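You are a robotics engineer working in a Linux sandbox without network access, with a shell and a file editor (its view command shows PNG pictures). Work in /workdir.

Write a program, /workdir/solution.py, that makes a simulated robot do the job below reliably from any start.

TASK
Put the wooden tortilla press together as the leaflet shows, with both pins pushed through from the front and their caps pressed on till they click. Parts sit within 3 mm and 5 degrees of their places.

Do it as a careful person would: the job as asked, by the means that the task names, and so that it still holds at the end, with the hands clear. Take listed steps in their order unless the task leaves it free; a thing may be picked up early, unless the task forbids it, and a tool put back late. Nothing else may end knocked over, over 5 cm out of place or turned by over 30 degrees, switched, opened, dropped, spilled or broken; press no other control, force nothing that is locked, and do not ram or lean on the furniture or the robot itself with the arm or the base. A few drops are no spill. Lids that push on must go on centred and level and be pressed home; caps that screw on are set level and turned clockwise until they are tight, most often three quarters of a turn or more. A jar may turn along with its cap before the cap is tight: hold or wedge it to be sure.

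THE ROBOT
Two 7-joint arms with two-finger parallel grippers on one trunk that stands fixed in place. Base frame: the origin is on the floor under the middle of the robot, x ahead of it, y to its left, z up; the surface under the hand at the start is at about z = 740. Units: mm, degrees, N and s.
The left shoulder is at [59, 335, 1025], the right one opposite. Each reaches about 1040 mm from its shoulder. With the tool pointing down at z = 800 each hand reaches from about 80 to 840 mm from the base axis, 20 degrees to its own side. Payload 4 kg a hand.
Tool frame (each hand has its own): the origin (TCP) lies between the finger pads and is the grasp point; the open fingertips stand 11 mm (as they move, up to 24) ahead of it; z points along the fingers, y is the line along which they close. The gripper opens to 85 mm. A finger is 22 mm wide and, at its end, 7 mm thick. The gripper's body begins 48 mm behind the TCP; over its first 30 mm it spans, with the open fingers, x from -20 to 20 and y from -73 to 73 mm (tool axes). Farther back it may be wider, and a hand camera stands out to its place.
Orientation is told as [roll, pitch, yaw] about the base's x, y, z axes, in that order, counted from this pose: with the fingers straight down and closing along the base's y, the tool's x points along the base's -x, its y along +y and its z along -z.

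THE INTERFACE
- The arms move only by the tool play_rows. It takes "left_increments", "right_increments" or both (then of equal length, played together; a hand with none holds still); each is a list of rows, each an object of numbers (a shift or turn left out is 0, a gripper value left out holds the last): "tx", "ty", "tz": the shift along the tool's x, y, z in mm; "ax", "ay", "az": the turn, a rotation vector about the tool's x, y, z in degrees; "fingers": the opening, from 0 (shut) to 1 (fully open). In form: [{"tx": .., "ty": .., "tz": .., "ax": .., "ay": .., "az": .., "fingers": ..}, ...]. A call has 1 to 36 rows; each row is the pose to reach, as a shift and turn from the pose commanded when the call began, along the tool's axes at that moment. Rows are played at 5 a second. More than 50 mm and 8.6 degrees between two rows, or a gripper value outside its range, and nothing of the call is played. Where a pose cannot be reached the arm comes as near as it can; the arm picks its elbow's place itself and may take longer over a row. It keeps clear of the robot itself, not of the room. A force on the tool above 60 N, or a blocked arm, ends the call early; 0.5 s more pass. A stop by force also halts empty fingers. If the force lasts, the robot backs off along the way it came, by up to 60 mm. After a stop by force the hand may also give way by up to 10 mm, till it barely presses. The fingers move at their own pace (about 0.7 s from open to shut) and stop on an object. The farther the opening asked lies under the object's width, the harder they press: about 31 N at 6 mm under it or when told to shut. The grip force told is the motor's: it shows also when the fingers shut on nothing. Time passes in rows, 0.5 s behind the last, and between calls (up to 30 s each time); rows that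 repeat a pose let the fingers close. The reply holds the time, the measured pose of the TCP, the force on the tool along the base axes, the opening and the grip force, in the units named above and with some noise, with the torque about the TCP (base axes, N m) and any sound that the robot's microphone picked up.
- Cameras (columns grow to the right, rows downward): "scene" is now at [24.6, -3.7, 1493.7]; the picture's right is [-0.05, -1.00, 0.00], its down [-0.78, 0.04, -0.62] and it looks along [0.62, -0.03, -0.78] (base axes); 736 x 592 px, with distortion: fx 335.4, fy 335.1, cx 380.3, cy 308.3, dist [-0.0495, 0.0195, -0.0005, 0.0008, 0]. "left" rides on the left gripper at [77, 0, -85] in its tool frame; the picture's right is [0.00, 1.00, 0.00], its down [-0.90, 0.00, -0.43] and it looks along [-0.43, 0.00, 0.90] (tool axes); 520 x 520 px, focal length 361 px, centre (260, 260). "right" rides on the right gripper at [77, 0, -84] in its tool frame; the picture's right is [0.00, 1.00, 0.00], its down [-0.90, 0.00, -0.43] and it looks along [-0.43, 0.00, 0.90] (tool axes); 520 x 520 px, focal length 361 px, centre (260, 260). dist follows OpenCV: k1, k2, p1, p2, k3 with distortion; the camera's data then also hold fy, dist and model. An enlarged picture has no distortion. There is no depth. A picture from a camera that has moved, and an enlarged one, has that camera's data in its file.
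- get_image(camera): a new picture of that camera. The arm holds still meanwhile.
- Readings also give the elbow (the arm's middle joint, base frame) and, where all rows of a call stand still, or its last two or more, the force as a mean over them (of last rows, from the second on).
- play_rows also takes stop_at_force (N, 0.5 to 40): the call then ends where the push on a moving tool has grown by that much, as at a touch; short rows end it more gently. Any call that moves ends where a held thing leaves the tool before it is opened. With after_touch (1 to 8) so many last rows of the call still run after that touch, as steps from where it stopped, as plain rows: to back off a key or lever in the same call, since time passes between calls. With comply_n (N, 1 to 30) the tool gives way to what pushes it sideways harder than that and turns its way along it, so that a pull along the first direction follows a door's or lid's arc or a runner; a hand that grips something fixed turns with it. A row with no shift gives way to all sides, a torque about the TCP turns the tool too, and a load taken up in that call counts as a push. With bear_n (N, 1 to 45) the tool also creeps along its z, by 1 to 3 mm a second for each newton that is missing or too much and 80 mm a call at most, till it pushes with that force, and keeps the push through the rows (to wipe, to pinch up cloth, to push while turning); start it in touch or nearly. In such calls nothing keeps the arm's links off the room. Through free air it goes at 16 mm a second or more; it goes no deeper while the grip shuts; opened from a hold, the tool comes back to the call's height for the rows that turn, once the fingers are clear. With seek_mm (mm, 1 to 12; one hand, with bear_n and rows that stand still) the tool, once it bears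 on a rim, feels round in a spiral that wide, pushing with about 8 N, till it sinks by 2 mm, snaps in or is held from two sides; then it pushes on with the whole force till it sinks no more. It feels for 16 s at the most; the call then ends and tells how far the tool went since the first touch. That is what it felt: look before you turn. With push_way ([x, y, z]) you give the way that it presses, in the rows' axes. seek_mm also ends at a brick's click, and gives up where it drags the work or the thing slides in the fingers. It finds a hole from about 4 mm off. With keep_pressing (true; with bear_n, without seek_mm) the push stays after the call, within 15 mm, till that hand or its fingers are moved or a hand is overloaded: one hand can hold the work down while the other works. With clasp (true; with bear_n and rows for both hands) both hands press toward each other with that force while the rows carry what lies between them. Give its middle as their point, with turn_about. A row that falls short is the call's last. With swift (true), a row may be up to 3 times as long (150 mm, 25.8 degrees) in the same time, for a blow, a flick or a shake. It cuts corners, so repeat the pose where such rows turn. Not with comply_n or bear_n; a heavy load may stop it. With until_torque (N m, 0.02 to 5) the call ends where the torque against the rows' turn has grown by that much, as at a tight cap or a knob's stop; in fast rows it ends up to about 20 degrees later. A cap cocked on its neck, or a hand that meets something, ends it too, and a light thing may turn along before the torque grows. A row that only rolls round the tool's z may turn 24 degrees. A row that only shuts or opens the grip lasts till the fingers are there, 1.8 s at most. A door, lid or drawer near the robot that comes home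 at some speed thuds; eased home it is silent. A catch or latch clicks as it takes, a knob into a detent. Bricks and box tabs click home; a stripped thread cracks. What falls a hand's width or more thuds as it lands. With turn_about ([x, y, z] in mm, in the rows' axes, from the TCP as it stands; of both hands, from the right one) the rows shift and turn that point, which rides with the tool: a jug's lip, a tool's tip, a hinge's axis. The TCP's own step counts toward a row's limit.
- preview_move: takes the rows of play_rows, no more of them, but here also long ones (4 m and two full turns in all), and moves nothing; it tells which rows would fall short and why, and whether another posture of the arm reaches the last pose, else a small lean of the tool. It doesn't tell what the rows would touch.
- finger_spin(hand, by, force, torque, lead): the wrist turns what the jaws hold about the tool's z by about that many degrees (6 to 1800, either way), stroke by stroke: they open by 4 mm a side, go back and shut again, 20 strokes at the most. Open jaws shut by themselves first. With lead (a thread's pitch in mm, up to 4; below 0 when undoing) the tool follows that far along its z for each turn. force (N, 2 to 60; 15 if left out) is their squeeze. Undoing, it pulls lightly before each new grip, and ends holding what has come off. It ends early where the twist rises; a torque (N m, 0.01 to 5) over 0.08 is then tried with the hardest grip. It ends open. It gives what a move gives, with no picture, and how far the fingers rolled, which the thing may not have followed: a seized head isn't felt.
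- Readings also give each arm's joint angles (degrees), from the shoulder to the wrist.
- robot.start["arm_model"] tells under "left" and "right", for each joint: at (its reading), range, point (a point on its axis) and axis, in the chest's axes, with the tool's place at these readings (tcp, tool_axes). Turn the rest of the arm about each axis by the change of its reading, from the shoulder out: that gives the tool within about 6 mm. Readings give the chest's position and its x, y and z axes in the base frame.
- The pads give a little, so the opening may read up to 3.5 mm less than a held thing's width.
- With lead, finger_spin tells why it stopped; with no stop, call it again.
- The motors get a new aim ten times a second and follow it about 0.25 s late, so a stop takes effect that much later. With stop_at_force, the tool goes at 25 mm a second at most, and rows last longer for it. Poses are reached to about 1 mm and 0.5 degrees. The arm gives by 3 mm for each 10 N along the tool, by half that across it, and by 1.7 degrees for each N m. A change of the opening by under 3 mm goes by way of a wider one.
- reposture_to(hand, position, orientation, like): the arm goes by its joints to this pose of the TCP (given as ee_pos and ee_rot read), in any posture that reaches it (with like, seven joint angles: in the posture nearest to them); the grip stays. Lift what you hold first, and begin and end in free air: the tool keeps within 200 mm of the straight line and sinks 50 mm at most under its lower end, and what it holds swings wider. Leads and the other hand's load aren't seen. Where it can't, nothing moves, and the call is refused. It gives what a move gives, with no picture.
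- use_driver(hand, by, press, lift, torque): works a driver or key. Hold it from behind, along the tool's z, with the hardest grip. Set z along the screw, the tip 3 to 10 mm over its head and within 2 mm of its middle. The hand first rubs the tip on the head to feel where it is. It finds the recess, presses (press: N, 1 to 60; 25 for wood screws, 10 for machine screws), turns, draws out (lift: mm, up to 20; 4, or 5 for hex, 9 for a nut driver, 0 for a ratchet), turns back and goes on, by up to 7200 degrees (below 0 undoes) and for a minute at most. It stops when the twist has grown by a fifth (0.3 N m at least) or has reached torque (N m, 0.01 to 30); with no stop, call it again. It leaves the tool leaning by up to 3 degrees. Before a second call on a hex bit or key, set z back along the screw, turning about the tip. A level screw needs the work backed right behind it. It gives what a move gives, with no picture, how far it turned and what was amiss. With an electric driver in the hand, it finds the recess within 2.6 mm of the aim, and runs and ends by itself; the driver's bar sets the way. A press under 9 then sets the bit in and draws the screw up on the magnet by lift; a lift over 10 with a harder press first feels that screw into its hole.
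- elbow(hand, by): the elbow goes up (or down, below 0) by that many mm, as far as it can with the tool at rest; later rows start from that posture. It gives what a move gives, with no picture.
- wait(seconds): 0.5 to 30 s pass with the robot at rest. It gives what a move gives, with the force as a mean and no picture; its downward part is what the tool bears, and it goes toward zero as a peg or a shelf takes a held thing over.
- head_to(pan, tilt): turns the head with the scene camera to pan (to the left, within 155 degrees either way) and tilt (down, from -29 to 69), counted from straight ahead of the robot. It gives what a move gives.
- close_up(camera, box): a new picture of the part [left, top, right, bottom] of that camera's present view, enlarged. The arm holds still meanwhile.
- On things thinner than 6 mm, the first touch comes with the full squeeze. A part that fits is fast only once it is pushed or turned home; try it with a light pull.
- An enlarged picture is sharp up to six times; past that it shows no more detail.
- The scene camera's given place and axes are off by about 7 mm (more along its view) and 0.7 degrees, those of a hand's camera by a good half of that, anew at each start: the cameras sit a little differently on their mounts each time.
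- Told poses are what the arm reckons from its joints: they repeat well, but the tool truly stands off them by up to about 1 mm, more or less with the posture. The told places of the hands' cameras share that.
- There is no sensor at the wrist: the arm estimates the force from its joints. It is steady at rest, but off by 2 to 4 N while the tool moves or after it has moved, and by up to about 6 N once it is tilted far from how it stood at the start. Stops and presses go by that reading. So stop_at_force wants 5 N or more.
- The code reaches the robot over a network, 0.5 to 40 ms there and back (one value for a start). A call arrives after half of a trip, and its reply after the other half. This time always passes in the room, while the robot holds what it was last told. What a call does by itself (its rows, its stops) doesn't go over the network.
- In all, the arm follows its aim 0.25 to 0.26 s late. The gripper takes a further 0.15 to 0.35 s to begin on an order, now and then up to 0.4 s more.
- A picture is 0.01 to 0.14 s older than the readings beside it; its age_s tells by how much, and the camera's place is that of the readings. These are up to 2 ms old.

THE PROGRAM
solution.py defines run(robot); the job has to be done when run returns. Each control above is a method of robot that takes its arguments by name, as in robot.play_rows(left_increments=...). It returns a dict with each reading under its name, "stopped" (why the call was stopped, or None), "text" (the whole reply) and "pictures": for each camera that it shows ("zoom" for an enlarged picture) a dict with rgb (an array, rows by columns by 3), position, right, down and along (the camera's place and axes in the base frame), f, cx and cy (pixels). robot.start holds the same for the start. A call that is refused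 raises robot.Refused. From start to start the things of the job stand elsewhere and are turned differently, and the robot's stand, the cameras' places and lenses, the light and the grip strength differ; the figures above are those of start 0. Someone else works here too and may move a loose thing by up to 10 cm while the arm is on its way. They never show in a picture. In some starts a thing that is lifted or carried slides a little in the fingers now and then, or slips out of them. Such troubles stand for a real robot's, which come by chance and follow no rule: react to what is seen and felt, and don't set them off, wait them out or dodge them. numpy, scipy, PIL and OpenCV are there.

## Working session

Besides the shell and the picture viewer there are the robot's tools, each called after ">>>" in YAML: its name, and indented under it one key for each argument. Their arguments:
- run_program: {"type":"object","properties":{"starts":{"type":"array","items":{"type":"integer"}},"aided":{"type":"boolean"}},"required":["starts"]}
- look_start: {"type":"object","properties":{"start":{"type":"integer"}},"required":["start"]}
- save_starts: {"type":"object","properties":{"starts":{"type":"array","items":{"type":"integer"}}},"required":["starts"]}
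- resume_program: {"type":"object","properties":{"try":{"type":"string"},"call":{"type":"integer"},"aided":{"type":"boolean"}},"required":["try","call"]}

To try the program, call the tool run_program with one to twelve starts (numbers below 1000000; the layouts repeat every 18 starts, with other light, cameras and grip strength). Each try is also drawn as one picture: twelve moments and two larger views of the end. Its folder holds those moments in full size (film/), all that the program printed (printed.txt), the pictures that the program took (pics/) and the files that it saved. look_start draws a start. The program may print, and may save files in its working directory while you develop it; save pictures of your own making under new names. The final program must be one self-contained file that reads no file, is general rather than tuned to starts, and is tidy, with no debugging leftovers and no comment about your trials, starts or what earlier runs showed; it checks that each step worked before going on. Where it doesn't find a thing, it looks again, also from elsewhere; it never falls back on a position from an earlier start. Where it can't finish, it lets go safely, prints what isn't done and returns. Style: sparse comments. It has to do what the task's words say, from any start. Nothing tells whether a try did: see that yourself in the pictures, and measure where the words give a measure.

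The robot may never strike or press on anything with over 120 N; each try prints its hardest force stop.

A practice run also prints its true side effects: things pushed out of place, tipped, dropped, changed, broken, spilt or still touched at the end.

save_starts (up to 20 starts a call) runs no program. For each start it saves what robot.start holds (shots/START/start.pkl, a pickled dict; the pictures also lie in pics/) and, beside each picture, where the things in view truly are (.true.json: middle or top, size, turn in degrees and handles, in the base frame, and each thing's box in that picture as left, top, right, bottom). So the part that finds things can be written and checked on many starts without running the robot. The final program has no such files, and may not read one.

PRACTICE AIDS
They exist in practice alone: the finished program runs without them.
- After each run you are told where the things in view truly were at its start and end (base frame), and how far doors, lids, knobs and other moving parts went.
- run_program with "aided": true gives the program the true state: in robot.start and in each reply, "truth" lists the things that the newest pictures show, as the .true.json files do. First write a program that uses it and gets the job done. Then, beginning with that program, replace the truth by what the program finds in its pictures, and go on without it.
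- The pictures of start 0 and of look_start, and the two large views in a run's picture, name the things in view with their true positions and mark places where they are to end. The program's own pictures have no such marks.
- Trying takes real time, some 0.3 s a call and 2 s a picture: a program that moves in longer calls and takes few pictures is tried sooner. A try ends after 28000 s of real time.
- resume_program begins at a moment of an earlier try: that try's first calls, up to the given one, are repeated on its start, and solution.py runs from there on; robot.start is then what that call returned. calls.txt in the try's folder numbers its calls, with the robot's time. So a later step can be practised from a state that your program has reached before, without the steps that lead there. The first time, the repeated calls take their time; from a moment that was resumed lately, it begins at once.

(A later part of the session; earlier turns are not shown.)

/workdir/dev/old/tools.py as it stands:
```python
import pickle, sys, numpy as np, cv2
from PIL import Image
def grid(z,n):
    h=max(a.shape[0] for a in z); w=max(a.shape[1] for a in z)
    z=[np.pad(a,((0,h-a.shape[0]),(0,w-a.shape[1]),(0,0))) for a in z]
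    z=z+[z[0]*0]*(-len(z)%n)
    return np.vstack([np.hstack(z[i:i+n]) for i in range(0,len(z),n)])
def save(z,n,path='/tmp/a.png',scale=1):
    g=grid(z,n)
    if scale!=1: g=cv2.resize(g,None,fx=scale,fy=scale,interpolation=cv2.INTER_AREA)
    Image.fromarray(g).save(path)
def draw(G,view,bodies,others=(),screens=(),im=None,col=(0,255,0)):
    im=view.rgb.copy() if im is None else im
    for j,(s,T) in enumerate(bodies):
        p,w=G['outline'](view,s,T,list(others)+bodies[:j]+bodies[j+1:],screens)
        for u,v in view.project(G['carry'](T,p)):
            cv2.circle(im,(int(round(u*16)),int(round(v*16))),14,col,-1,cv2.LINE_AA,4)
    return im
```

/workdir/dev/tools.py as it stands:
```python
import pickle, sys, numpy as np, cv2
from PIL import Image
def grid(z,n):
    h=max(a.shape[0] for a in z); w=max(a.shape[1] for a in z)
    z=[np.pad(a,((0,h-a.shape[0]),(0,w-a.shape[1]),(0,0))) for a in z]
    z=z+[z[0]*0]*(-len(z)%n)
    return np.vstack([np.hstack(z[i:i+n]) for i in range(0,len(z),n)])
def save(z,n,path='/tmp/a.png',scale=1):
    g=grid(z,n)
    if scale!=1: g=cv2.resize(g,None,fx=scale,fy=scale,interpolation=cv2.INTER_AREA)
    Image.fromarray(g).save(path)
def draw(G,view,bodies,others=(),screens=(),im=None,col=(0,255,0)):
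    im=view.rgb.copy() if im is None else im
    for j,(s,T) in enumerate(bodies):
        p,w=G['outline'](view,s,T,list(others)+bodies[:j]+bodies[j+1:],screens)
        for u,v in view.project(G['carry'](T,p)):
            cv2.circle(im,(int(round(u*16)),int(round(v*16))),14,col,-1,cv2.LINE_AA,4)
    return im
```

View /workdir/runs/012_start0/film.png

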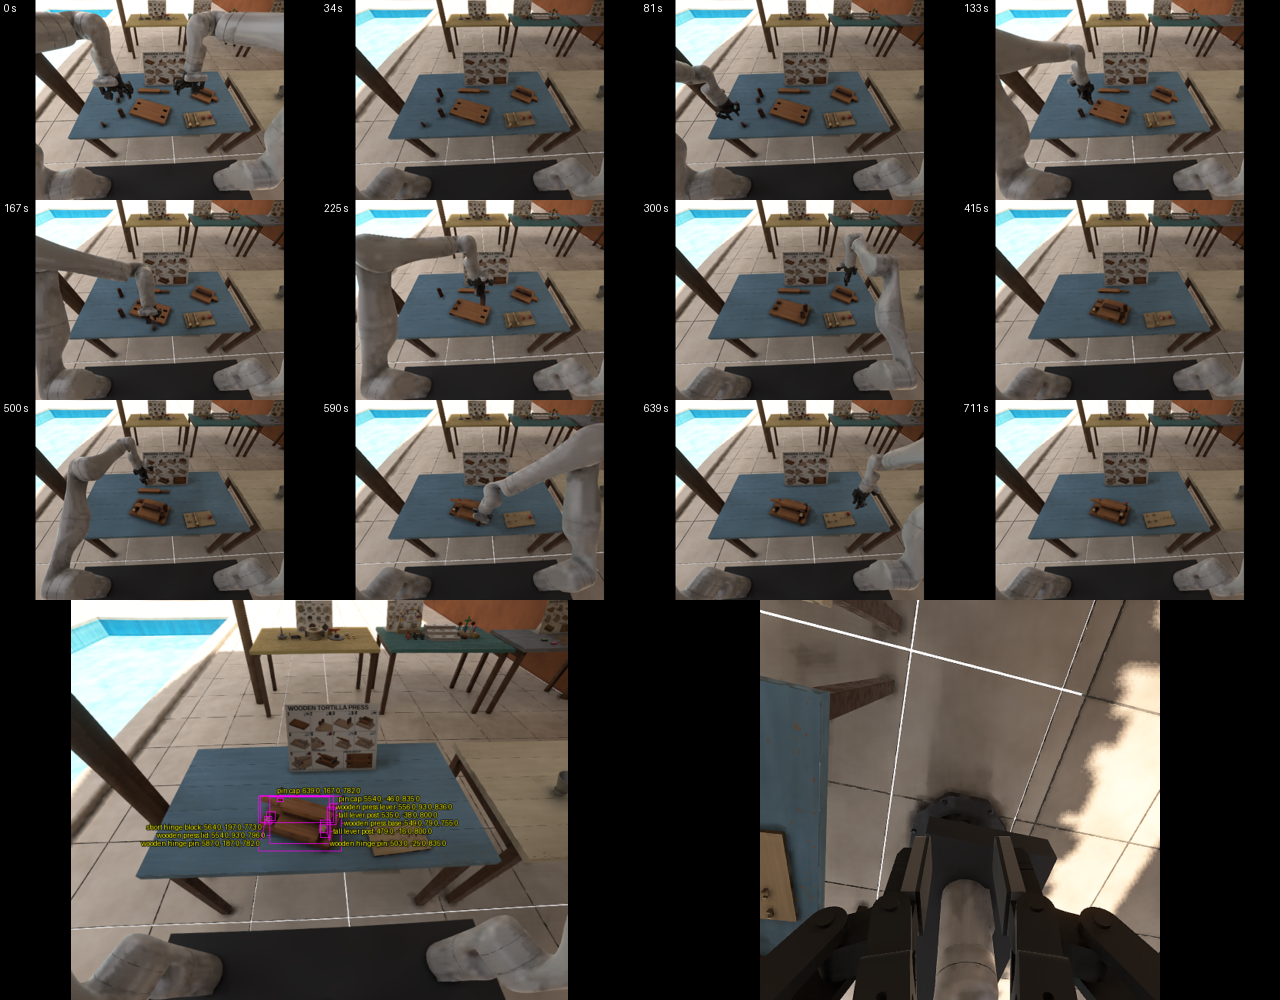

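```bash
cd /workdir/runs/012_start0; ls . state; wc log.txt; cut -c1-215 log.txt | sed 's/  */ /g' | head -90
```

```text
.:
calls.txt
film
film.png
fits
log.txt
pics
printed.txt
solution.py
state

state:
136.z
155.z
192.z
225.z
235.z
260.z
286.z
318.z
32.z
329.z
332.z
335.z
51.z
72.z
77.z
96.z
  258  7039 35733 log.txt
[6 t7] seek base 51 [np.float32(0.74), np.float32(0.44), np.float32(0.38)] 0.98
[6 t7] fit ['scene2', 'scene3', 'scene4'] q 0.98 [0.99 0.98 0.95] base at [550.6 80. 753.8] yaw 68.4 dx [ 7.1 3.3 -1.2 0.3 -0.1 2.1] sd [0.9 0.2 1.3 0.2 0.3 0.2] sh 0.98/578 ERR [ 0.6 1. -1.2] tyaw 68.0 tilt
[6 t7] seek leaflet 137 [np.float32(0.3), np.float32(0.28), np.float32(0.28), np.float32(0.26), np.float32(0.25), np.float32(0.25), np.float32(0.24)] 0.72
[6 t7] fit ['scene1'] q 0.72 [0.72] leaflet at [949.8 -67.7 875.5] yaw -0.3 dx [22.8 -0.5 3. 0. -0.3 -0.3] sd [4.1 1.7 3.2 0.8 0.9 1.2] sh 0.72/234
[8 t14] seek base 25 [np.float32(0.78), np.float32(0.44)] 0.89
[8 t14] fit ['left5'] q 0.89 [0.89] base at [548.6 81.6 756.6] yaw 68.3 dx [-2. 1.6 1.6 -0. 0.1 -2.2] sd [0.3 0.4 0.5 0.4 0.4 0.2] sh 0.89/256 ERR [-1.4 2.6 1.6] tyaw 68.0 tilt 0
[14 t28] calibrated left [-1.93 -0.8 2.3 -0.14 0.02 -0. ] [0.77 0.83 0.53 0.14 0.16 0.32] [0.07 0.09 0.02 0.01 0.01 0. ]
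[14 t28] fit ['left5', 'left6', 'left7', 'left8'] q 0.96 [0.88 1. 0.98 1. ] base at [549.6 79.6 754.9] yaw 68.3 dx [ 0.9 -2. -0.1 -0. -0. 0. ] sd [0.2 0.3 0.5 0.1 0.1 0.3] sh 0.96/950 ERR [-0.4 0.6 -0.1] t
[19 t39] seek base 25 [np.float32(0.73), np.float32(0.44)] 0.99
[19 t39] fit ['right9'] q 0.99 [0.99] base at [550.4 80.7 754.2] yaw 68.3 dx [ 0.8 1.1 -0.8 0.1 0.3 -2.1] sd [0.3 0.3 0.7 0.4 0.5 0.1] sh 0.99/193 ERR [ 0.4 1.7 -0.8] tyaw 68.0 tilt 0
[25 t51] calibrated right [-1.38 -2.95 -2.01 -0.36 0.01 -0.17] [0.8 0.88 0.57 0.15 0.15 0.27] [0.06 0.03 0.06 0. 0.01 0. ]
[25 t51] fit ['right9', 'right10', 'right11', 'right12'] q 1.00 [0.99 1. 0.99 1. ] base at [549. 79.9 755. ] yaw 68.4 dx [-1.4 -0.7 -0. -0. 0. 0.1] sd [0.3 0.4 0.5 0.1 0.1 0.3] sh 1.00/924 ERR [-1. 0.9 
[28 t57] seek base 25 [np.float32(0.79), np.float32(0.45), np.float32(0.41)] 0.99
[28 t57] fit ['scene13'] q 0.99 [0.99] base at [550.8 80. 753.6] yaw 68.4 dx [ 1.8 0.1 -1.4 0.3 -0.1 2.2] sd [0.8 0.2 1.2 0.2 0.3 0.2] sh 0.99/368 ERR [ 0.8 1. -1.4] tyaw 68.0 tilt 0
[28 t57] calibrated scene [-4.77 -1.59 -2.71 -0.11 0.3 -0.19] [3.26 3.34 1.37 0.21 0.21 0.09] 0.99
[32 t57] seek lid 100 [np.float32(0.66), np.float32(0.51), np.float32(0.43), np.float32(0.38), np.float32(0.36), np.float32(0.33)] 0.97
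[32 t57] fit ['scene15', 'scene16', 'scene17'] q 0.97 [0. 0.99 0.95] lid at [ 701.6 -412.3 766.3] yaw 55.4 dx [ 1.2 -2.7 0.1 0. 0. -3.4] sd [0.9 0.5 0.9 0.2 0.2 0.2] sh 0.97/472 ERR [ 1.6 -1.3 0.3] tyaw 55
[32 t57] seek pin rest 18 [np.float32(0.62)] 0.83
[32 t57] fit ['scene15', 'scene16', 'scene17'] q 0.83 [0. 0.79 0.87] pin rest at [ 461.1 -295.4 745.2] yaw 5.3 dx [-1.5 -1.1 0.2 -0. -0. 1.1] sd [0.5 0.5 0.9 0.2 0.2 0.2] sh 0.83/301
[32 t57] seek lever 14 [np.float32(0.39), np.float32(0.24)] 0.96
[32 t57] fit ['scene15', 'scene16', 'scene17'] q 0.96 [0.93 0.97 0.96] lever at [772.7 54.5 753. ] yaw -95.0 dx [ 1.8 4.5 -0. -0. 0. 1. ] sd [1. 0.4 0.9 0.2 0.2 0.3] sh 0.96/354 ERR [-0.3 0.5 -0. ] tyaw 85
[32 t57] seek leaflet 124 [np.float32(0.31), np.float32(0.29), np.float32(0.28), np.float32(0.28), np.float32(0.26), np.float32(0.26), np.float32(0.26)] 0.8
[32 t57] fit ['scene14'] q 0.80 [0.8] leaflet at [957.1 -70.3 869.8] yaw 0.4 dx [-12.6 -3.1 -2.7 0.4 0.4 0.4] sd [3.9 1.2 3. 0.7 0.9 1.1] sh 0.80/234
[32 t57] seek lever post 95 [np.float32(0.78), np.float32(0.76), np.float32(0.74), np.float32(0.72), np.float32(0.71), np.float32(0.69), np.float32(0.67)] 0.68
[32 t57] fit ['scene15', 'scene16', 'scene17'] q 0.68 [0.65 0.71 0. ] lever post at [512.4 295.8 791.6] yaw 93.8 dx [-0.1 0.8 -0. -0. -0. -7.6] sd [0.9 0.6 1. 0.2 0.2 2.3] sh 0.68/198 ERR [-1.6 1.8 -0.4] tya
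[32 t57] seek lever post 51 [np.float32(0.72), np.float32(0.69), np.float32(0.67), np.float32(0.54), np.float32(0.54), np.float32(0.51)] 0.66
[32 t57] fit ['scene15', 'scene16', 'scene17'] q 0.66 [0.64 0.68 0. ] lever post at [727.4 344.4 791.6] yaw 136.2 dx [ 0. 0. -0. 0. -0. -3.1] sd [1.2 0.7 1. 0.2 0.2 1.9] sh 0.66/198 ERR [-1.6 0.4 -0.4] ty
[32 t57] seek hinge block 51 [np.float32(0.71), np.float32(0.61), np.float32(0.53), np.float32(0.52), np.float32(0.5), np.float32(0.46), np.float32(0.44)] 0.89
[32 t57] fit ['scene15', 'scene16', 'scene17'] q 0.89 [0.87 0.9 0. ] hinge block at [667.3 359.7 764.6] yaw -2.0 dx [ -0.7 0.7 -0. -0. -0. -10.9] sd [1.2 0.6 1. 0.2 0.2 2.2] sh 0.89/142 ERR [-2.7 0.7 -0
[32 t57] seek hinge block 9 [np.float32(0.5), np.float32(0.26)] 0.71
[32 t57] fit ['scene15', 'scene16', 'scene17'] q 0.71 [0.71 0. 0. ] hinge block at [435.3 422.3 764.6] yaw 43.1 dx [-0.2 0.3 -0. -0. -0. 7.7] sd [1.3 1.3 1. 0.2 0.2 4.7] sh 0.71/31 ERR [-1.7 0.3 -0.4] tya
[32 t57] === ADVANCE back hinge block real 113 cpu 24
[32 t57] PLAN back hinge block left 0.38 tilts 0.0 0.01 grip [-0. 0. 14.71] [1. 0. 0.] 
[36 t81] fit ['left19'] q 0.96 [0.96] hinge block at [436.9 422.3 764.6] yaw 44.5 dx [ 1.6 0.1 -0. -0. 0. 1.5] sd [0.6 0.6 1. 0.2 0.2 2.8] sh 0.96/28 ERR [-0.1 0.3 -0.4] tyaw 44.0 tilt 0
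[42 t98] fit ['left20'] q 1.00 [1.] base at [549.8 79.1 754.9] yaw -111.7 dx [ 0.8 -0.8 -0.1 -0. 0. -0.1] sd [0.5 0.5 0.3 0.1 0.1 0.2] sh 1.00/154 ERR [-0.2 0.1 -0.1] tyaw 68.0 tilt 0
 hinge block at [588.4 183.3 906.8] yaw -111.7 dx [ 0.2 -0. 0.6 0. 0.2 -0. ] sd [1.8 0.4 1.8 0.6 2.6 0.6] sh 1.00/48 ERR [ 0.4 0.3 -0.2] tyaw -111.0 tilt 0
[43 t103] go [ 0. 0. 31.] at [-0.74 0.75 30.48] F [-0.11 1.89 0.1 ] False
[45 t103] fit ['left21', 'scene22'] q 0.97 [0.95 0.99] base at [549.8 79.3 754.9] yaw -111.7 dx [-0. 0.1 -0.1 -0. 0. 0. ] sd [0.4 0.4 0.3 0.1 0.1 0.1] sh 0.98/603 ERR [-0.2 0.3 -0.1] tyaw 68.0 tilt 0
 hinge block at [620.9 175.3 801.9] yaw -111.6 dx [-0.7 0.2 1. -0.1 0.7 0.1] sd [0.9 0.3 0.8 0.5 1.9 0.6] sh 0.96/80 ERR [ 0.9 0.3 -1.1] tyaw -111.0 tilt 0
[46 t104] go [ 0. 0. 31.] at [-0.14 -0.33 32.23] F [-0.29 1.82 1.4 ] False
[47 t108] go [ 0. 0. -2.] at [-0.47 0.12 -0.66] F [-1.56 0.13 4.9 ] False
[51 t111] fit ['left23', 'scene24'] q 0.94 [0.94 0.94] base at [549.4 79.4 754.7] yaw -111.5 dx [-0.4 0.1 -0.1 -0. 0. 0.1] sd [0.4 0.4 0.3 0.1 0.1 0.1] sh 0.95/608 ERR [ 0.4 0.4 -0.3] tyaw 68.0 tilt 0
 hinge block at [620.1 175.3 771.9] yaw -111.5 dx [-0.3 0.4 0.3 -0.1 -0. 0. ] sd [0.7 0.6 1. 1.1 1.2 1. ] sh 0.86/79 ERR [ 0.1 0.3 -1.1] tyaw -112.0 tilt 0
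[51 t111] VERIFY back hinge block [-0.77 0.57 -0.39] 0.14 0.86
[51 t111] === ADVANCE front hinge block real 205 cpu 25
[51 t111] PLAN front hinge block left 0.43 tilts 0.0 0.03 grip [-0. 0. 18.21] [1. 0. 0.] 
[55 t118] fit ['left26'] q 0.96 [0.96] hinge block at [669.8 358.7 764.6] yaw -3.7 dx [ 2.5 -1. -0. -0. 0. -1.7] sd [0.7 0.5 1. 0.2 0.2 2.7] sh 0.96/28 ERR [-0.2 -0.3 -0.4] tyaw -4.0 tilt 0
[61 t133] fit rejected ['left27'] q 0.86 [0.86] base at [549.5 79. 754.8] yaw -111.6 dx [ 0.2 -0.4 0.1 0. -0. -0.1] sd [0.5 0.5 0.4 0.1 0.1 0.2] sh 0.99/159 ERR [ 0.5 -0. -0.2] tyaw 68.0 tilt 0
 hinge block at [533.9 207. 907.7] yaw 68.3 dx [ 0.9 0. 0.4 -0. 1.9 0. ] sd [2.2 0.4 2.6 0.6 4.1 0.6] sh 0.49/48 ERR [-0.1 2. 14.7] tyaw 68.0 tilt 3
[63 t133] fit rejected ['left28', 'scene29'] q 0.88 [0.84 0.89] base at [549.4 79.2 754.8] yaw -111.6 dx [ 0. -0.2 0.1 0. -0. -0. ] sd [0.4 0.4 0.3 0.1 0.1 0.1] sh 0.97/607 ERR [ 0.4 0.2 -0.2] tyaw 68.0 tilt 
 hinge block at [533.6 206.2 907.4] yaw 68.3 dx [ 0.3 0.1 0.7 -0. 0.8 0. ] sd [1.9 0.4 2.1 0.6 3.8 0.6] sh 0.37/88 ERR [-0.4 1.2 14.4] tyaw 68.0 tilt 3
[63 t133] TROUBLE the hinge block could not be made out in the fingers
[67 t143] ! play_rows stopped in row 4 (left hand): the force on the tool changed by as much as was asked; the commanded pose now lies on the row's line, as far along as the tool got []
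[72 t151] === ADVANCE front hinge block real 278 cpu 30
[72 t151] PLAN front hinge block left 0.59 tilts 0.14 0.03 grip [-0. 0. 14.71] [-1. 0. -0.] 
[77 t164] fit ['left32'] q 1.00 [1.] hinge block at [399.2 49.1 764.6] yaw 0.6 dx [-0.2 0.7 -0.1 -0. -0. 0.6] sd [0.8 0.5 1. 0.2 0.2 2.7] sh 1.00/40 ERR [ 0.2 -0.9 -0.4] tyaw 0.0 tilt 0
[77 t164] things changed
[77 t164] === ADVANCE front hinge block real 294 cpu 31
[77 t164] PLAN front hinge block left 0.61 tilts 0.0 0.03 grip [-0. 0. 14.71] [-1. 0. -0.] 
[80 t167] fit ['left34'] q 1.00 [1.] hinge block at [399.2 49.4 764.6] yaw 0.6 dx [-0. 0.3 -0. -0. -0. 0. ] sd [0.8 0.5 1. 0.2 0.2 2.5] sh 1.00/40 ERR [ 0.2 -0.6 -0.4] tyaw 0.0 tilt 0
[87 t188] fit ['left35'] q 0.89 [0.89] base at [549.1 79.2 754.8] yaw -111.6 dx [-0.2 -0.2 0.1 0. -0. -0. ] sd [0.4 0.5 0.3 0.1 0.1 0.2] sh 0.99/153 ERR [ 0.1 0.2 -0.2] tyaw 68.0 tilt 0
 hinge block at [533.3 204.7 907.3] yaw -111.4 dx [-0.2 -0.2 0.1 0.1 -0.4 -0.1] sd [1.8 0.4 1.7 0.5 2.5 0.6] sh 0.87/46 ERR [ 0.3 -0.3 0.3] tyaw -112.0 tilt 0
[88 t193] go [ 0. 0. 31.] at [ 0.31 -0.45 31.08] F [-0.46 -0.18 -0.1 ] False
[90 t193] fit ['left36', 'scene37'] q 0.90 [0.84 0.93] base at [549.5 79.1 754.7] yaw -111.6 dx [ 0.3 -0.1 -0.1 -0. 0. 0. ] sd [0.4 0.4 0.3 0.1 0.1 0.1] sh 0.94/534 ERR [ 0.5 0.1 -0.3] tyaw 68.0 tilt 0
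 hinge block at [562.8 196.7 803.5] yaw -111.5 dx [ 0.2 -0.1 -0.1 0. 0.5 0. ] sd [1.1 0.3 0.8 0.5 2. 0.6] sh 0.84/82 ERR [-0.2 -0.3 -0.5] tyaw -112.0 tilt 1
[91 t194] go [ 0. 0. 31.] at [-0.26 0.1 31.35] F [ 0.97 0.81 -1.1 ] False
[92 t198] go [ 0. 0. -2.] at [-0.17 0.15 0.15] F [-1.54 0.9 4.7 ] False
[96 t202] fit ['left38', 'scene39'] q 0.92 [0.89 0.93] base at [549.9 79. 754.9] yaw -111.6 dx [ 0.4 -0. 0.1 0. -0. -0. ] sd [0.4 0.4 0.3 0.1 0.1 0.1] sh 0.94/590 ERR [ 0.9 0. -0.1] tyaw 68.0 tilt 0
 hinge block at [564.3 196.7 772.4] yaw -112.0 dx [-0.2 -0. -0.1 -0.1 -0. -0. ] sd [0.6 0.5 0.8 1.1 1.2 1. ] sh 0.88/81 ERR [ 0.3 -0.3 -0.6] tyaw -112.0 tilt 0
[96 t202] VERIFY front hinge block [-0.42 0.16 0.02] 0.45 0.88
[96 t202] === ADVANCE back lever post real 385 cpu 32
[96 t202] PLAN back lever post left 0.41 tilts 15.02 15.02 grip [3.29 0. 4.28] [-0.97 0. 0.26] 
[100 t213] fit ['left41'] q 0.88 [0.88] lever post at [514. 294.4 791.6] yaw 93.5 dx [ 1.6 -1.3 -0. 0. 0. -0.3] sd [0.5 0.8 1. 0.2 0.2 3.4] sh 0.88/26 ERR [-0. 0.4 -0.4] tyaw 92.0 tilt 0
[106 t225] fit ['left42'] q 0.85 [0.85] base at [549.4 79.4 754.9] yaw -111.6 dx [-0.5 0.4 0. -0. -0. 0. ] sd [0.5 0.5 0.4 0.1 0.1 0.2] sh 0.94/115 ERR [ 0.4 0.4 -0.1] tyaw 68.0 tilt 0
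 lever post at [510.6 -19.8 934.3] yaw 68.4 dx [ 0.4 -0. 0.1 -0. 1. -0. ] sd [1.6 0.4 2.8 0.6 1.3 0.6] sh 0.63/48 ERR [ 0.6 -0.8 4.3] tyaw 68.0 tilt 1
[107 t230] go [ 0. 0. 31.] at [-0.03 -0.1 31.45] F [ 0.43 0.82 -0.6 ] False
[109 t230] fit ['left43', 'scene44'] q 0.88 [0.85 0.89] base at [549.3 79.4 754.8] yaw -111.5 dx [-0.1 0. -0.1 0. -0. 0. ] sd [0.5 0.4 0.4 0.1 0.1 0.1] sh 0.93/505 ERR [ 0.3 0.4 -0.2] tyaw 68.0 tilt 0
 lever post at [535.3 -37.4 830.5] yaw 68.4 dx [-1. 0.1 0.2 -0. 0.5 0. ] sd [0.9 0.3 2.6 0.5 0.8 0.6] sh 0.70/133 ERR [0.3 0.6 4.5] tyaw 68.0 tilt 0
[110 t231] go [ 0. 0. 31.] at [ 0.21 0.35 30.87] F [ 2.16 1.61 -0.2 ] False
[111 t235] ! play_rows stopped in row 15 (left hand): the force on the tool changed by as much as was asked; the commanded pose now lies on the row's line, as far along as the tool got []
[111 t235] go [ 0. 0. -2.] at [0.47 0.27 4.68] F [0.05 2.06 2.2 ] True
[112 t236] go [ 0. 0. -2.] at [-0.15 0.55 4.29] F [-0.6 -1.21 10.7 ] False
[113 t238] go [ 0. 0. 31.] at [ 0.02 -0.25 24.67] F [-1.44 1.47 -1.3 ] False
[115 t238] fit ['left45', 'scene46'] q 0.90 [0.93 0.89] base at [549.1 79.5 754.7] yaw -111.6 dx [-0.2 0.1 -0.1 0. -0. -0.1] sd [0.4 0.4 0.4 0.1 0.1 0.1] sh 0.93/509 ERR [ 0.1 -0.5 -0.3] tyaw 68.0 tilt 0
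 lever post at [534.8 -37.8 823.4] yaw 68.4 dx [-0.1 0.1 0.6 -0.1 0.1 0. ] sd [0.8 0.3 2. 0.5 0.6 0.6] sh 0.81/133 ERR [0.8 0.2 3.4] tyaw 68.0 tilt 1
[116 t240] go [ 0. 0. 31.] at [ 0.27 -0.02 30.61] F [-0.66 1.67 -1. ] False
[118 t240] fit ['left47', 'scene48'] q 0.91 [0.93 0.91] base at [549.3 79.5 754.7] yaw -111.6 dx [ 0.2 -0. -0.1 0. -0. -0. ] sd [0.4 0.4 0.4 0.1 0.1 0.1] sh 0.95/507 ERR [ 0.3 -0.5 -0.3] tyaw 68.0 tilt 0
 lever post at [534.7 -37.7 828.5] yaw 68.3 dx [-0.6 0.1 1.4 -0.1 -0.1 -0. ] sd [0.8 0.3 2.3 0.5 0.6 0.6] sh 0.75/126 ERR [0.7 0.3 2.5] tyaw 68.0 tilt 1
[119 t241] go [ 0. 0. 31.] at [-0. -0.4 31.16] F [-0.87 1.92 -0.9 ] False
[120 t245] ! play_rows stopped in row 15 (left hand): the force on the tool changed by as much as was asked; the commanded pose now lies on the row's line, as far along as the tool got []
```

```bash
cd /workdir/runs/012_start0; cat > /workdir/dev/sl.sh <<'E'
#!/bin/bash
# compact view of a log
sed -E 's/np.float32//g; s/  +/ /g; s/ sd \[[^]]*\]//; s/base at \[[^]]*\] yaw [-0-9.]+ /base /; s/ tyaw 68.0 tilt 0//; s/ at \[[ 0-9.-]*\] yaw/ yaw/; s/\(left hand\)|\(right hand\)//; s/the force on the tool changed.*/force/; s/-0\. /0 /g; s/ 0\. / 0 /g' "$@"
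E
chmod +x /workdir/dev/sl.sh; tail -n +91 log.txt | /workdir/dev/sl.sh | grep -v "^\[[0-9]* t[0-9]*\] fit \[.*base dx" | cut -c1-170; head -12 calls.txt | cut -c1-200
```

```text
[120 t245] go [ 0 0. -2.] at [0.08 0.52 4.66] F [-0.2 1.32 0.4 ] True
[121 t246] go [ 0 0. -2.] at [0.49 0.78 4.45] F [-1.36 -0.64 10. ] False
[122 t248] go [ 0 0. 31.] at [-0.85 -0.28 24.27] F [-0.31 2.14 -0.6 ] False
 lever post yaw 68.5 dx [-1.2 0 0.5 0 1.3 0 ] sh 0.74/134 ERR [0.3 0.2 3.7] tyaw 69.0 tilt 1
[125 t250] go [ 0 0. 31.] at [ 0.08 -0.6 31.19] F [ 0.1 2.19 -0.8 ] False
 lever post yaw 68.5 dx [-1.3 0 3.3 -0.1 -0.2 0 ] sh 0.96/119 ERR [-0.5 -0.2 -0.2] tyaw 69.0 tilt 0
[128 t252] go [ 0 0. 31.] at [-0.02 0.82 30.63] F [-1.59 1.31 -0.2 ] False
 lever post yaw 68.1 dx [ 0.1 0.1 0.6 0 0.1 0 ] sh 0.97/124 ERR [-0.4 -0.3 -0.9]
[131 t253] go [ 0 0. 31.] at [ 0.52 -0.65 31.25] F [ 0.34 0.78 -0.1 ] False
[132 t256] go [ 1.5 0 -2. ] at [0.54 0.09 0.06] F [-1.56 1.22 4.4 ] False
 lever post yaw 68.7 dx [-0.1 -0.2 0.2 0 0.1 0.1] sh 0.88/127 ERR [-0.1 -0.2 -0.8] tyaw 69.0 tilt 0
[136 t259] VERIFY back lever post [ 0.49 -0.09 0.26] 0.26 0.88
[136 t259] === ADVANCE front lever post real 516 cpu 35
[136 t259] PLAN front lever post left 0.34 tilts 15.0 14.97 grip [3.29 0 4.28] [-0.97 0 0.26] 
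[140 t263] fit ['left58'] q 0.92 [0.92] lever post yaw 136.2 dx [ 1.2 -0.2 0 0 0. 0 ] sh 0.92/26 ERR [-0.4 0.2 -0.4] tyaw 138.0 tilt 0
 lever post yaw 68.5 dx [ 0 -0.1 0.4 0 -0.3 0 ] sh 0.76/42 ERR [ 0.1 -0.1 0.8]
[147 t280] go [ 0 0. 31.] at [ 0.05 -0.37 30.2 ] F [-0.18 1.54 0.6 ] False
 lever post yaw 68.5 dx [-1.2 0.1 0.9 -0.1 0.5 0 ] sh 0.87/120 ERR [-0.2 0.3 -1. ]
[150 t281] go [ 0 0. 31.] at [-0.15 0.36 31.3 ] F [-1. 1.43 -1. ] False
[151 t285] go [ 0 0. -2.] at [-0.22 0.28 -0.49] F [-1.17 1.05 3.7 ] False
 lever post yaw 67.9 dx [-0.1 -0.3 0.2 0.1 0.1 -0.1] sh 0.83/127 ERR [ 0.2 0.4 -1.2]
[155 t288] VERIFY front lever post [-0.28 -0.07 -0.28] 0.55 0.83
[155 t288] === ADVANCE lid real 566 cpu 36
[155 t288] PLAN lid right 1.52 tilts 10.02 10.01 grip [121.75 0 37.9 ] [ 0.98 0 -0.17] 
[161 t300] fit ['right65'] q 0.92 [0.92] lid yaw 55.4 dx [-2.4 1.4 -0.2 0 0 0 ] sh 0.92/279 ERR [-0.8 0.1 0 ] tyaw 55.0 tilt 0
[168 t323] fit rejected ['right66'] q 0.85 [0.85] base dx [-0.1 0 0 0 0 0 ] sh 0.13/3 ERR [ 0.1 0.5 -0.5]
 lid yaw -111.3 dx [-0.2 0 4.4 0.1 -0.7 0 ] sh 0.85/250 ERR [-0.4 1. -0.9] tyaw -111.0 tilt 1
 lid yaw -111.2 dx [-0.3 -0.1 4.4 0.1 -0.6 0 ] sh 0.74/718 ERR [-0.4 1.1 -0.9] tyaw -111.0 tilt 1
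[171 t328] go [-7. 0 33.] at [-7.46 0.85 31.36] F [ 0.8 3.43 -5. ] False
 lid yaw -111.8 dx [ 0.3 0.1 -0.4 -0.1 0 0 ] sh 0.82/675 ERR [-0.3 0.6 -0.8] tyaw -112.0 tilt 0
[174 t330] go [-7. 0 33.] at [-7.16 0.89 33.1 ] F [ 0.29 1.73 -6.9 ] False
[175 t333] ! play_rows stopped in row 14 : force
[175 t333] go [-7. 0 2.5] at [-7.31 -0.11 12.92] F [ 1.9 1.18 -1.9 ] True
 lid yaw -111.3 dx [ 1.5 0 0.5 -0.1 -7.4 0 ] sh 0.88/560 ERR [-0.2 0.4 -0.6] tyaw -112.0 tilt 8
 lid yaw -111.4 dx [ 0.3 -0.1 -0.1 0.1 -0.1 0 ] sh 0.84/630 ERR [-0.3 0.9 -1. ] tyaw -112.0 tilt 7
[181 t337] go [-7. 0 33.] at [-7.19 -0.57 34.37] F [ 0.77 0.52 -4.1 ] False
 lid yaw -111.2 dx [-0.1 0.2 0.2 -0.1 0.1 0.1] sh 0.87/652 ERR [ 0.3 0.6 -0.9] tyaw -111.0 tilt 1
[184 t339] go [-7. 0 33.] at [-7.37 -0.12 32.43] F [ 0.16 0.71 -5. ] False
[185 t342] go [-7. 0 2.5] at [-6.76 0.33 1.73] F [-0.34 0.62 -6.5 ] False
 lid yaw -111.6 dx [ 0.1 0 0 0. -0.1 0 ] sh 0.87/563 ERR [-0.6 0 -0.9] tyaw -112.0 tilt 0
[188 t345] go [ 0 0. -1.] at [ 0.35 -0.87 0.01] F [ 0.14 1.02 -7. ] False
 lid yaw -111.3 dx [-0.1 0.2 0 -0.2 -0.1 -0.1] sh 0.86/641 ERR [-0.1 1. -0.3] tyaw -111.0 tilt 0
[192 t348] VERIFY lid [ 0.22 -0.58 -0.17] 0.22 0.86
[192 t348] === ADVANCE hinge pin real 654 cpu 40
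[192 t348] PLAN hinge pin left 4.61 tilts 15.05 14.97 grip [-21.17 0 17.45] [-0.97 0 -0.26] 
[199 t372] fit ['left82'] q 0.98 [0.98] pin yaw 5.1 dx [-0.7 -0.4 0 0. -0.1 -0.2] sh 0.98/80 ERR [-1.4 -0.2 0.2] tyaw -85.0 tilt 90
 pin yaw -21.3 dx [ 0.1 0 -0.1 0 0.4 0.1] sh 0.96/76 ERR [-1.5 0.8 0.4] tyaw -111.0 tilt 90
[206 t392] go [ 0 -102. 0.] at [ 0.28 -102.69 -0.99] F [0. 0.54 0.4 ] False
 pin yaw -21.8 dx [-0.3 -0.1 0.4 0 -1.6 0 ] sh 0.97/127 ERR [-0.6 0.1 -0.1] tyaw -112.0 tilt 89
[209 t393] go [ 0 -102. 0.] at [ -0.47 -101.64 0.26] F [-0.31 1.06 -0.8 ] False
[210 t396] go [ 0 -84. 0.] at [ -0.12 -83.98 0.07] F [0.08 0.35 0.3 ] False
 pin yaw -21.4 dx [ 0 0 0.2 0 -0.5 0.1] sh 0.97/94 ERR [-0.7 0.1 0.3] tyaw -111.0 tilt 90
[213 t399] go [ 0 -64. 0.] at [ 0.43 -64.19 -0.48] F [ 1.47 0.9 -0.1 ] False
 pin yaw -21.7 dx [ 0.1 0.1 0.1 0 -0.7 -0.1] sh 1.00/68 ERR [-1.3 0.3 0 ] tyaw -111.0 tilt 90
[216 t404] go [ 0 -22. 0.] at [ 0.42 -21.81 0.44] F [ 1.07 -0.54 0.9 ] False
 pin yaw -21.5 dx [ 0.1 0 0. 0 0 0 ] sh 0.88/22 ERR [-0.9 -0.3 0.4] tyaw -112.0 tilt 90
[219 t407] go [0. 0.7 0 ] at [-0.08 -0.04 -0.52] F [ 0.46 -0.89 0.7 ] False
 pin yaw -21.6 dx [0 0 -0.1 0 -0.6 0 ] sh 0.93/32 ERR [-0.3 0.3 -0.2] tyaw -112.0 tilt 90
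 pin yaw -21.4 dx [ 0.5 -0.3 0 0.1 0 0.2] sh 0.88/88 ERR [-0.4 0.1 -0.2] tyaw -112.0 tilt 90
[225 t411] VERIFY hinge pin [ 0.27 -0.14 -0.38] 0.25 0.88
[225 t411] === ADVANCE hinge cap real 756 cpu 53
[229 t423] fit ['right97'] q 0.82 [0.82] cap yaw 5.6 dx [-0.6 1. 0 0 0.1 0.3] sh 0.82/34 ERR [-0.7 1.2 0.2] tyaw -85.0 tilt 90
[235 t436] === ADVANCE hinge cap real 785 cpu 54
[235 t436] PLAN hinge cap right 3.71 tilts 0.3 15.0 grip [16. 0 18.06] [1. 0 0.] 
[238 t440] fit ['right99'] q 0.74 [0.74] cap yaw 5.7 dx [ 0.4 3.1 0 0 0.1 0.3] sh 0.74/34 ERR [-0.5 1.9 1.2] tyaw -85.0 tilt 90
 cap yaw -21.6 dx [ 0.7 0 0.7 0 0.7 0 ] sh 0.70/20 ERR [ 0.6 -1.1 1.4] tyaw -112.0 tilt 90
[249 t474] go [ 0 22. 0.] at [ 0.71 22.25 0.43] F [1. 0.18 2.3 ] False
 cap yaw -21.6 dx [-1.3 0 2. 0 0. 0 ] sh 0.96/69 ERR [-0.3 -0.1 -0.4] tyaw -112.0 tilt 90
[252 t475] go [ 0 22. 0.] at [ 0.31 22.67 -1.29] F [0.7 2.32 0.6 ] False
[253 t478] go [0. 0 0.] at [0.04 0.69 1.02] F [ 0.22 5.14 -0.19] False
[254 t480] ! play_rows None ['heard: snap']
[254 t480] push 3.5 at [ 0.47 -0.57 0.05] F [ 0.51 6.33 -2.39]
 cap yaw -21.5 dx [-0.1 0.1 -0.2 0 0 0 ] sh 0.78/54 ERR [-1. 1. -0.4] tyaw -111.0 tilt 90
[260 t486] VERIFY hinge cap [-0.37 0.26 -0.5 ] 0.11 0.78
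[260 t486] === ADVANCE lever real 870 cpu 59
[260 t486] PLAN lever left 5.23 tilts 16.52 15.06 grip [105.73 0 15.93] [0.97 0 0.26] 
[267 t500] fit ['left106'] q 0.89 [0.89] lever yaw -95.3 dx [ 0.7 -0.7 0 0 0 -0.3] sh 0.89/130 ERR [ 0.4 -0.2 0 ] tyaw 85.0 tilt 0
 lever yaw 68.3 dx [-1.2 -0.2 2.8 0 -0.7 -0.1] sh 0.86/116 ERR [0.1 0.4 0.2] tyaw -112.0 tilt 1
[275 t524] go [ 0 0. 34.] at [-0.13 0.97 34.18] F [-1.07 1.62 -0.1 ] False
 lever yaw 68.5 dx [-0.4 -0.1 0.8 0 0.6 -0.1] sh 0.73/354 ERR [ 0.5 0.5 -0.1] tyaw -112.0 tilt 1
[278 t526] go [ 0 0. 34.] at [ 0.44 0.02 34.01] F [-1.83 1.1 -0.6 ] False
[279 t529] go [0. 0 2.5] at [-0.66 0.16 2.71] F [0.91 0.68 0.5 ] False
 lever yaw 68.5 dx [ 0.2 0.1 0 0 0.1 0 ] sh 0.77/315 ERR [ 0.2 0.5 -0.4] tyaw -112.0 tilt 0
[282 t531] go [ 0 0. -1.] at [0.57 0.66 0.1 ] F [-0.95 -0.06 3.7 ] False
 lever yaw 68.5 dx [ 0.1 -0.1 0.2 0.1 -0.1 -0.1] sh 0.79/381 ERR [-0.2 0.2 -0.1] tyaw -112.0 tilt 0
[286 t534] VERIFY lever [0.68 0.43 0.55] 0.17 0.79
[286 t534] === ADVANCE lever pin real 938 cpu 62
[286 t534] PLAN lever pin right 2.44 tilts 15.05 21.03 grip [-18.67 0 17.45] [-0.97 0 -0.26] 
[292 t560] fit ['right115'] q 0.92 [0.92] pin yaw 5.4 dx [ 0.3 0 0.1 0 -0.2 0.1] sh 0.92/78 ERR [-0.4 0.5 0.3] tyaw -85.0 tilt 90
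 pin yaw -21.8 dx [ 0.1 -0.1 0 0.1 -0.4 0.3] sh 0.98/77 ERR [-0.5 0.2 -0.1] tyaw -112.0 tilt 90
[299 t578] go [ 0 -102. 0.] at [ 0.06 -101.94 0.34] F [ 1.93 1.94 -3.2 ] False
 pin yaw -21.8 dx [-0.1 0 -0.2 0 0.2 0.1] sh 0.97/76 ERR [-0.8 0.2 0.2] tyaw -112.0 tilt 90
[302 t579] go [ 0 -102. 0.] at [ -0.1 -102.15 0.11] F [ 2.77 2.81 -1.49] False
[303 t582] go [ 0 -84. 0.] at [ -0.06 -84.12 0.11] F [ 0.23 0.52 -0.9 ] False
 pin yaw -21.8 dx [ 0.4 -0.1 0.2 0 -1.5 0.1] sh 0.96/62 ERR [-1.3 0.6 0.9] tyaw -112.0 tilt 90
[306 t585] go [ 0 -64. 0.] at [ -0.14 -64.13 -0.22] F [ 1.9 0.1 -1.7] False
 pin yaw -21.6 dx [ 0.2 0 0 0 -1.4 -0.1] sh 0.97/50 ERR [-0.8 0.6 0.8] tyaw -111.0 tilt 90
[309 t590] go [ 0 -22. 0.] at [ 0.36 -21.87 -0.38] F [ 0.9 1.54 -1.5 ] False
 pin yaw -21.7 dx [-0.1 0 -0.1 0 -0.1 0 ] sh 0.94/22 ERR [-1.3 0.4 -0.5] tyaw -111.0 tilt 90
[312 t594] go [0. 0.7 0 ] at [-0.38 0.8 0.05] F [ 1.62 1.07 -0.6 ] False
 pin yaw -21.3 dx [ 0.1 0 -0.1 0 -0.1 0 ] sh 0.94/16 ERR [-0.3 0.1 0.1] tyaw -111.0 tilt 90
 pin yaw -21.1 dx [ 0.5 -0.1 -0.1 0.1 0 0.1] sh 0.41/32 ERR [ 5.4 -1.2 -0.1] tyaw -111.0 tilt 89
[318 t598] VERIFY lever pin [ 0.19 0.62 -0.11] 0.45 0.41
[318 t598] === ADVANCE lever cap real 1024 cpu 74
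[323 t605] fit ['right130'] q 0.79 [0.79] cap yaw 5.7 dx [-0.8 2.1 0 0 0.1 0.4] sh 0.79/34 ERR [-0.8 1.5 0.2] tyaw -85.0 tilt 90
[329 t618] === ADVANCE lever cap real 1045 cpu 74
[329 t618] PLAN lever cap right 1.57 tilts 0.1 30.0 grip [16. 0 18.06] [1. 0 0.] 
[332 t626] fit rejected ['right132'] q 0.71 [0.71] cap yaw 5.7 dx [ 0 1.7 0 0 0 0 ] sh 0.71/34 ERR [-0.7 -0.1 1.2] tyaw -85.0 tilt 90
[332 t626] seek cap 36 [(0.8), (0.78), (0.73), (0.73), (0.7), (0.7), (0.68)] 0.73
[332 t626] fit ['right132'] q 0.73 [0.73] cap yaw -87.1 dx [-1.3 0.9 0 0 0. -1.8] sh 0.73/30 ERR [-3.5 0.6 0.3] tyaw -85.0 tilt 90
[332 t626] things changed
[332 t626] === ADVANCE lever cap real 1063 cpu 82
[332 t626] PLAN lever cap right 1.61 tilts 0.02 30.0 grip [16. 0 18.06] [1. 0 0.] 
[335 t639] fit rejected ['right134'] q 0.51 [0.51] cap yaw -86.6 dx [ 2.8 1.7 0 0. 0 0.5] sh 0.51/34 ERR [-0.7 2.3 0.3] tyaw -85.0 tilt 90
[335 t639] seek cap 36 [(0.7), (0.69), (0.63), (0.63), (0.6), (0.6), (0.59)] 0.74
[335 t639] fit ['right134'] q 0.74 [0.74] cap yaw 0.1 dx [-0.7 -0.6 0 0 0.1 4.1] sh 0.74/31 ERR [-1.2 0 0.3] tyaw -85.0 tilt 90
[335 t639] things changed
[335 t639] === ADVANCE lever cap real 1084 cpu 89
[335 t639] PLAN lever cap right 1.61 tilts 0.07 30.0 grip [16. 0 18.06] [1. 0 0.] 
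[338 t650] fit ['right136'] q 0.74 [0.74] cap yaw 0.8 dx [ 0.2 0.2 0 0 0 0.7] sh 0.74/34 ERR [-1. 0.3 0.3] tyaw -85.0 tilt 90
 cap yaw -21.8 dx [ 0.7 0 0.6 0 0.6 0 ] sh 0.70/20 ERR [-0.6 1.2 -0.7] tyaw -112.0 tilt 91
[350 t688] go [ 0 22. 0.] at [-0.04 22.42 -0.89] F [-0.33 0.85 -1.9 ] False
 cap yaw -21.2 dx [ 0 -0.1 0.1 0 -0.3 0 ] sh 0.78/50 ERR [-0.9 0.3 -0.4] tyaw -112.0 tilt 91
[353 t690] go [ 0 22. 0.] at [-0.5 21.88 0.78] F [ 0.32 1.64 -1.89] False
[354 t693] go [0. 0 0.] at [ 0.59 1.17 -0.13] F [-0.08 3.2 -2.49] False
[355 t694] ! play_rows None ['heard: snap']
[355 t694] push 3.5 at [ 0.9 -0.58 -0.06] F [-0.12 5.77 -2.68]
 cap yaw -21.4 dx [-0.4 -0.3 -0.1 0 0. 0 ] sh 0.91/56 ERR [-0.2 1.1 0.4] tyaw -112.0 tilt 90
[361 t700] VERIFY lever cap [ 0.18 0.32 -0.2 ] 0.18 0.91
[365 t711] END real 1217 cpu 97
1 3.6 s reposture_to
2 7.4 s reposture_to
3 7.5 s get_image
4 7.7 s close_up
5 7.8 s close_up
6 7.8 s close_up
7 14.1 s reposture_to
8 14.1 s get_image
9 17.4 s reposture_to
10 17.4 s get_image
11 23.1 s reposture_to
12 23.2 s get_image
```

```bash
cd /workdir/runs/012_start0; ls fits | tail -22; cat > /workdir/dev/sh.py <<'E'
import sys,glob
sys.path.insert(0,'/workdir/dev')
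from tools import *
run=glob.glob(f'/workdir/runs/{sys.argv[1]}*')[0]; z=[]
for a in sys.argv[2:]:
    n,*c=a.split(':')
    f=sorted(glob.glob(f'{run}/fits/{n}*') or glob.glob(f'{run}/{n}*.png'))[0]; im=np.array(Image.open(f).convert('RGB'))
    if c: u,v,r=map(int,c[0].split(',')); im=cv2.resize(im[max(0,v-r):v+r,max(0,u-r):u+r],(480,480),interpolation=cv2.INTER_CUBIC)
    elif im.shape[0]!=480: im=cv2.resize(im,None,fx=480/im.shape[0],fy=480/im.shape[0],interpolation=cv2.INTER_AREA)
    z.append(im)
save(z,3)
E
python3 /workdir/dev/sh.py 012 097:260,250,50 099:260,250,50 134:260,250,50 127 128 027
```

```text
118_scene_base.jpg
119_right_base.jpg
120_scene_base.jpg
121_right_base.jpg
122_scene_base.jpg
123_right_base.jpg
124_scene_base.jpg
125_right_base.jpg
126_scene_base.jpg
127_right_base.jpg
128_scene_base.jpg
130_right_cap.jpg
132_right_cap.jpg
132_right_capr.jpg
134_right_cap.jpg
134_right_capr.jpg
136_right_cap.jpg
137_right_base.jpg
138_right_base.jpg
139_scene_base.jpg
140_right_base.jpg
141_scene_base.jpg
```

View /tmp/a.png

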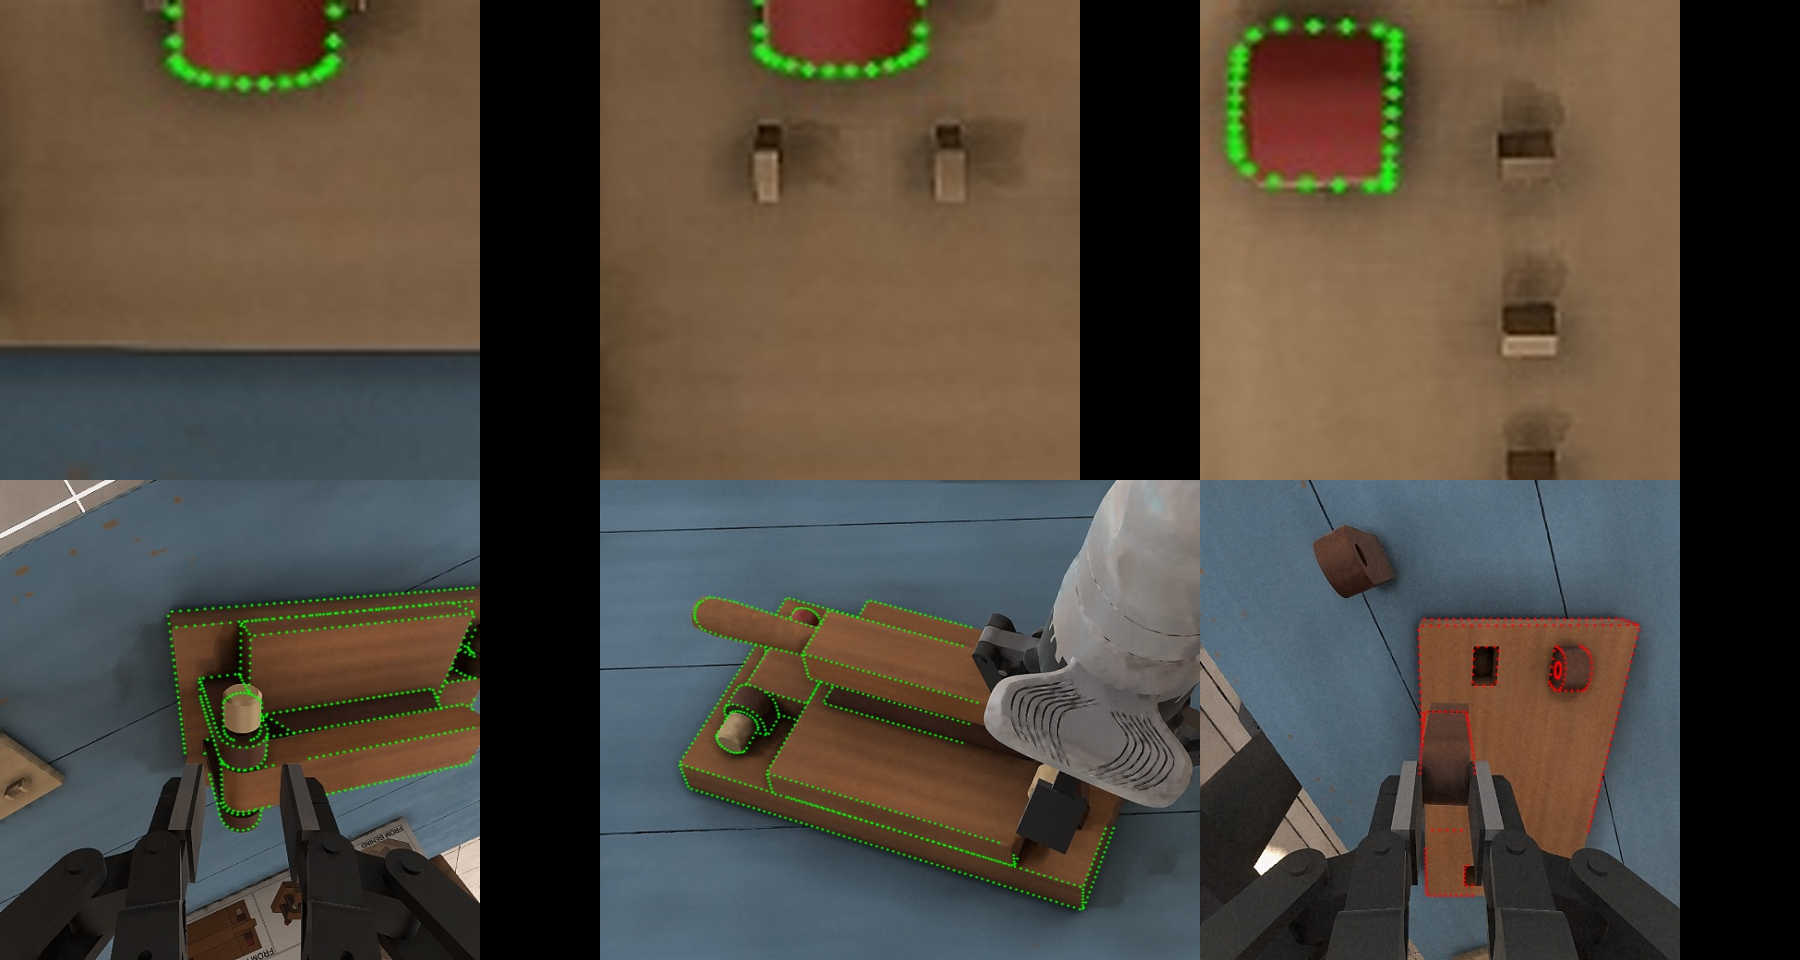

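```bash
cd /workdir/runs/012_start0; sed -n '219,226p;311,319p' calls.txt | cut -c1-200; python3 /workdir/dev/sh.py 012 125 126 094 pics/318 pics/317 pics/314; ls pics | grep png | sed -n '122,132p'
```

```text
219 407.3 s play_rows
220 407.3 s get_image
221 407.4 s close_up
222 409.0 s play_rows
223 410.9 s play_rows
224 411.0 s get_image
225 411.0 s close_up
226 414.8 s reposture_to
311 590.6 s close_up
312 593.9 s play_rows
313 593.9 s get_image
314 594.0 s close_up
315 596.1 s play_rows
316 597.8 s play_rows
317 597.9 s get_image
318 597.9 s close_up
319 599.9 s play_rows
341_right.png
342_zoom.png
344_right.png
345_zoom.png
348_right.png
349_zoom.png
351_right.png
352_zoom.png
355_right.png
356_zoom.png
360_scene.pngTraceback (most recent call last):
  File "/workdir/dev/sh.py", line 7, in <module>
    f=sorted(glob.glob(f'{run}/fits/{n}*') or glob.glob(f'{run}/{n}*.png'))[0]; im=np.array(Image.open(f).convert('RGB'))
      ~~~~~~~~~~~~~~~~~~~~~~~~~~~~~~~~~~~~~~~~~~~~~~~~~~~~~~~~~~~~~~~~~~~~~^^^
IndexError: list index out of range
```

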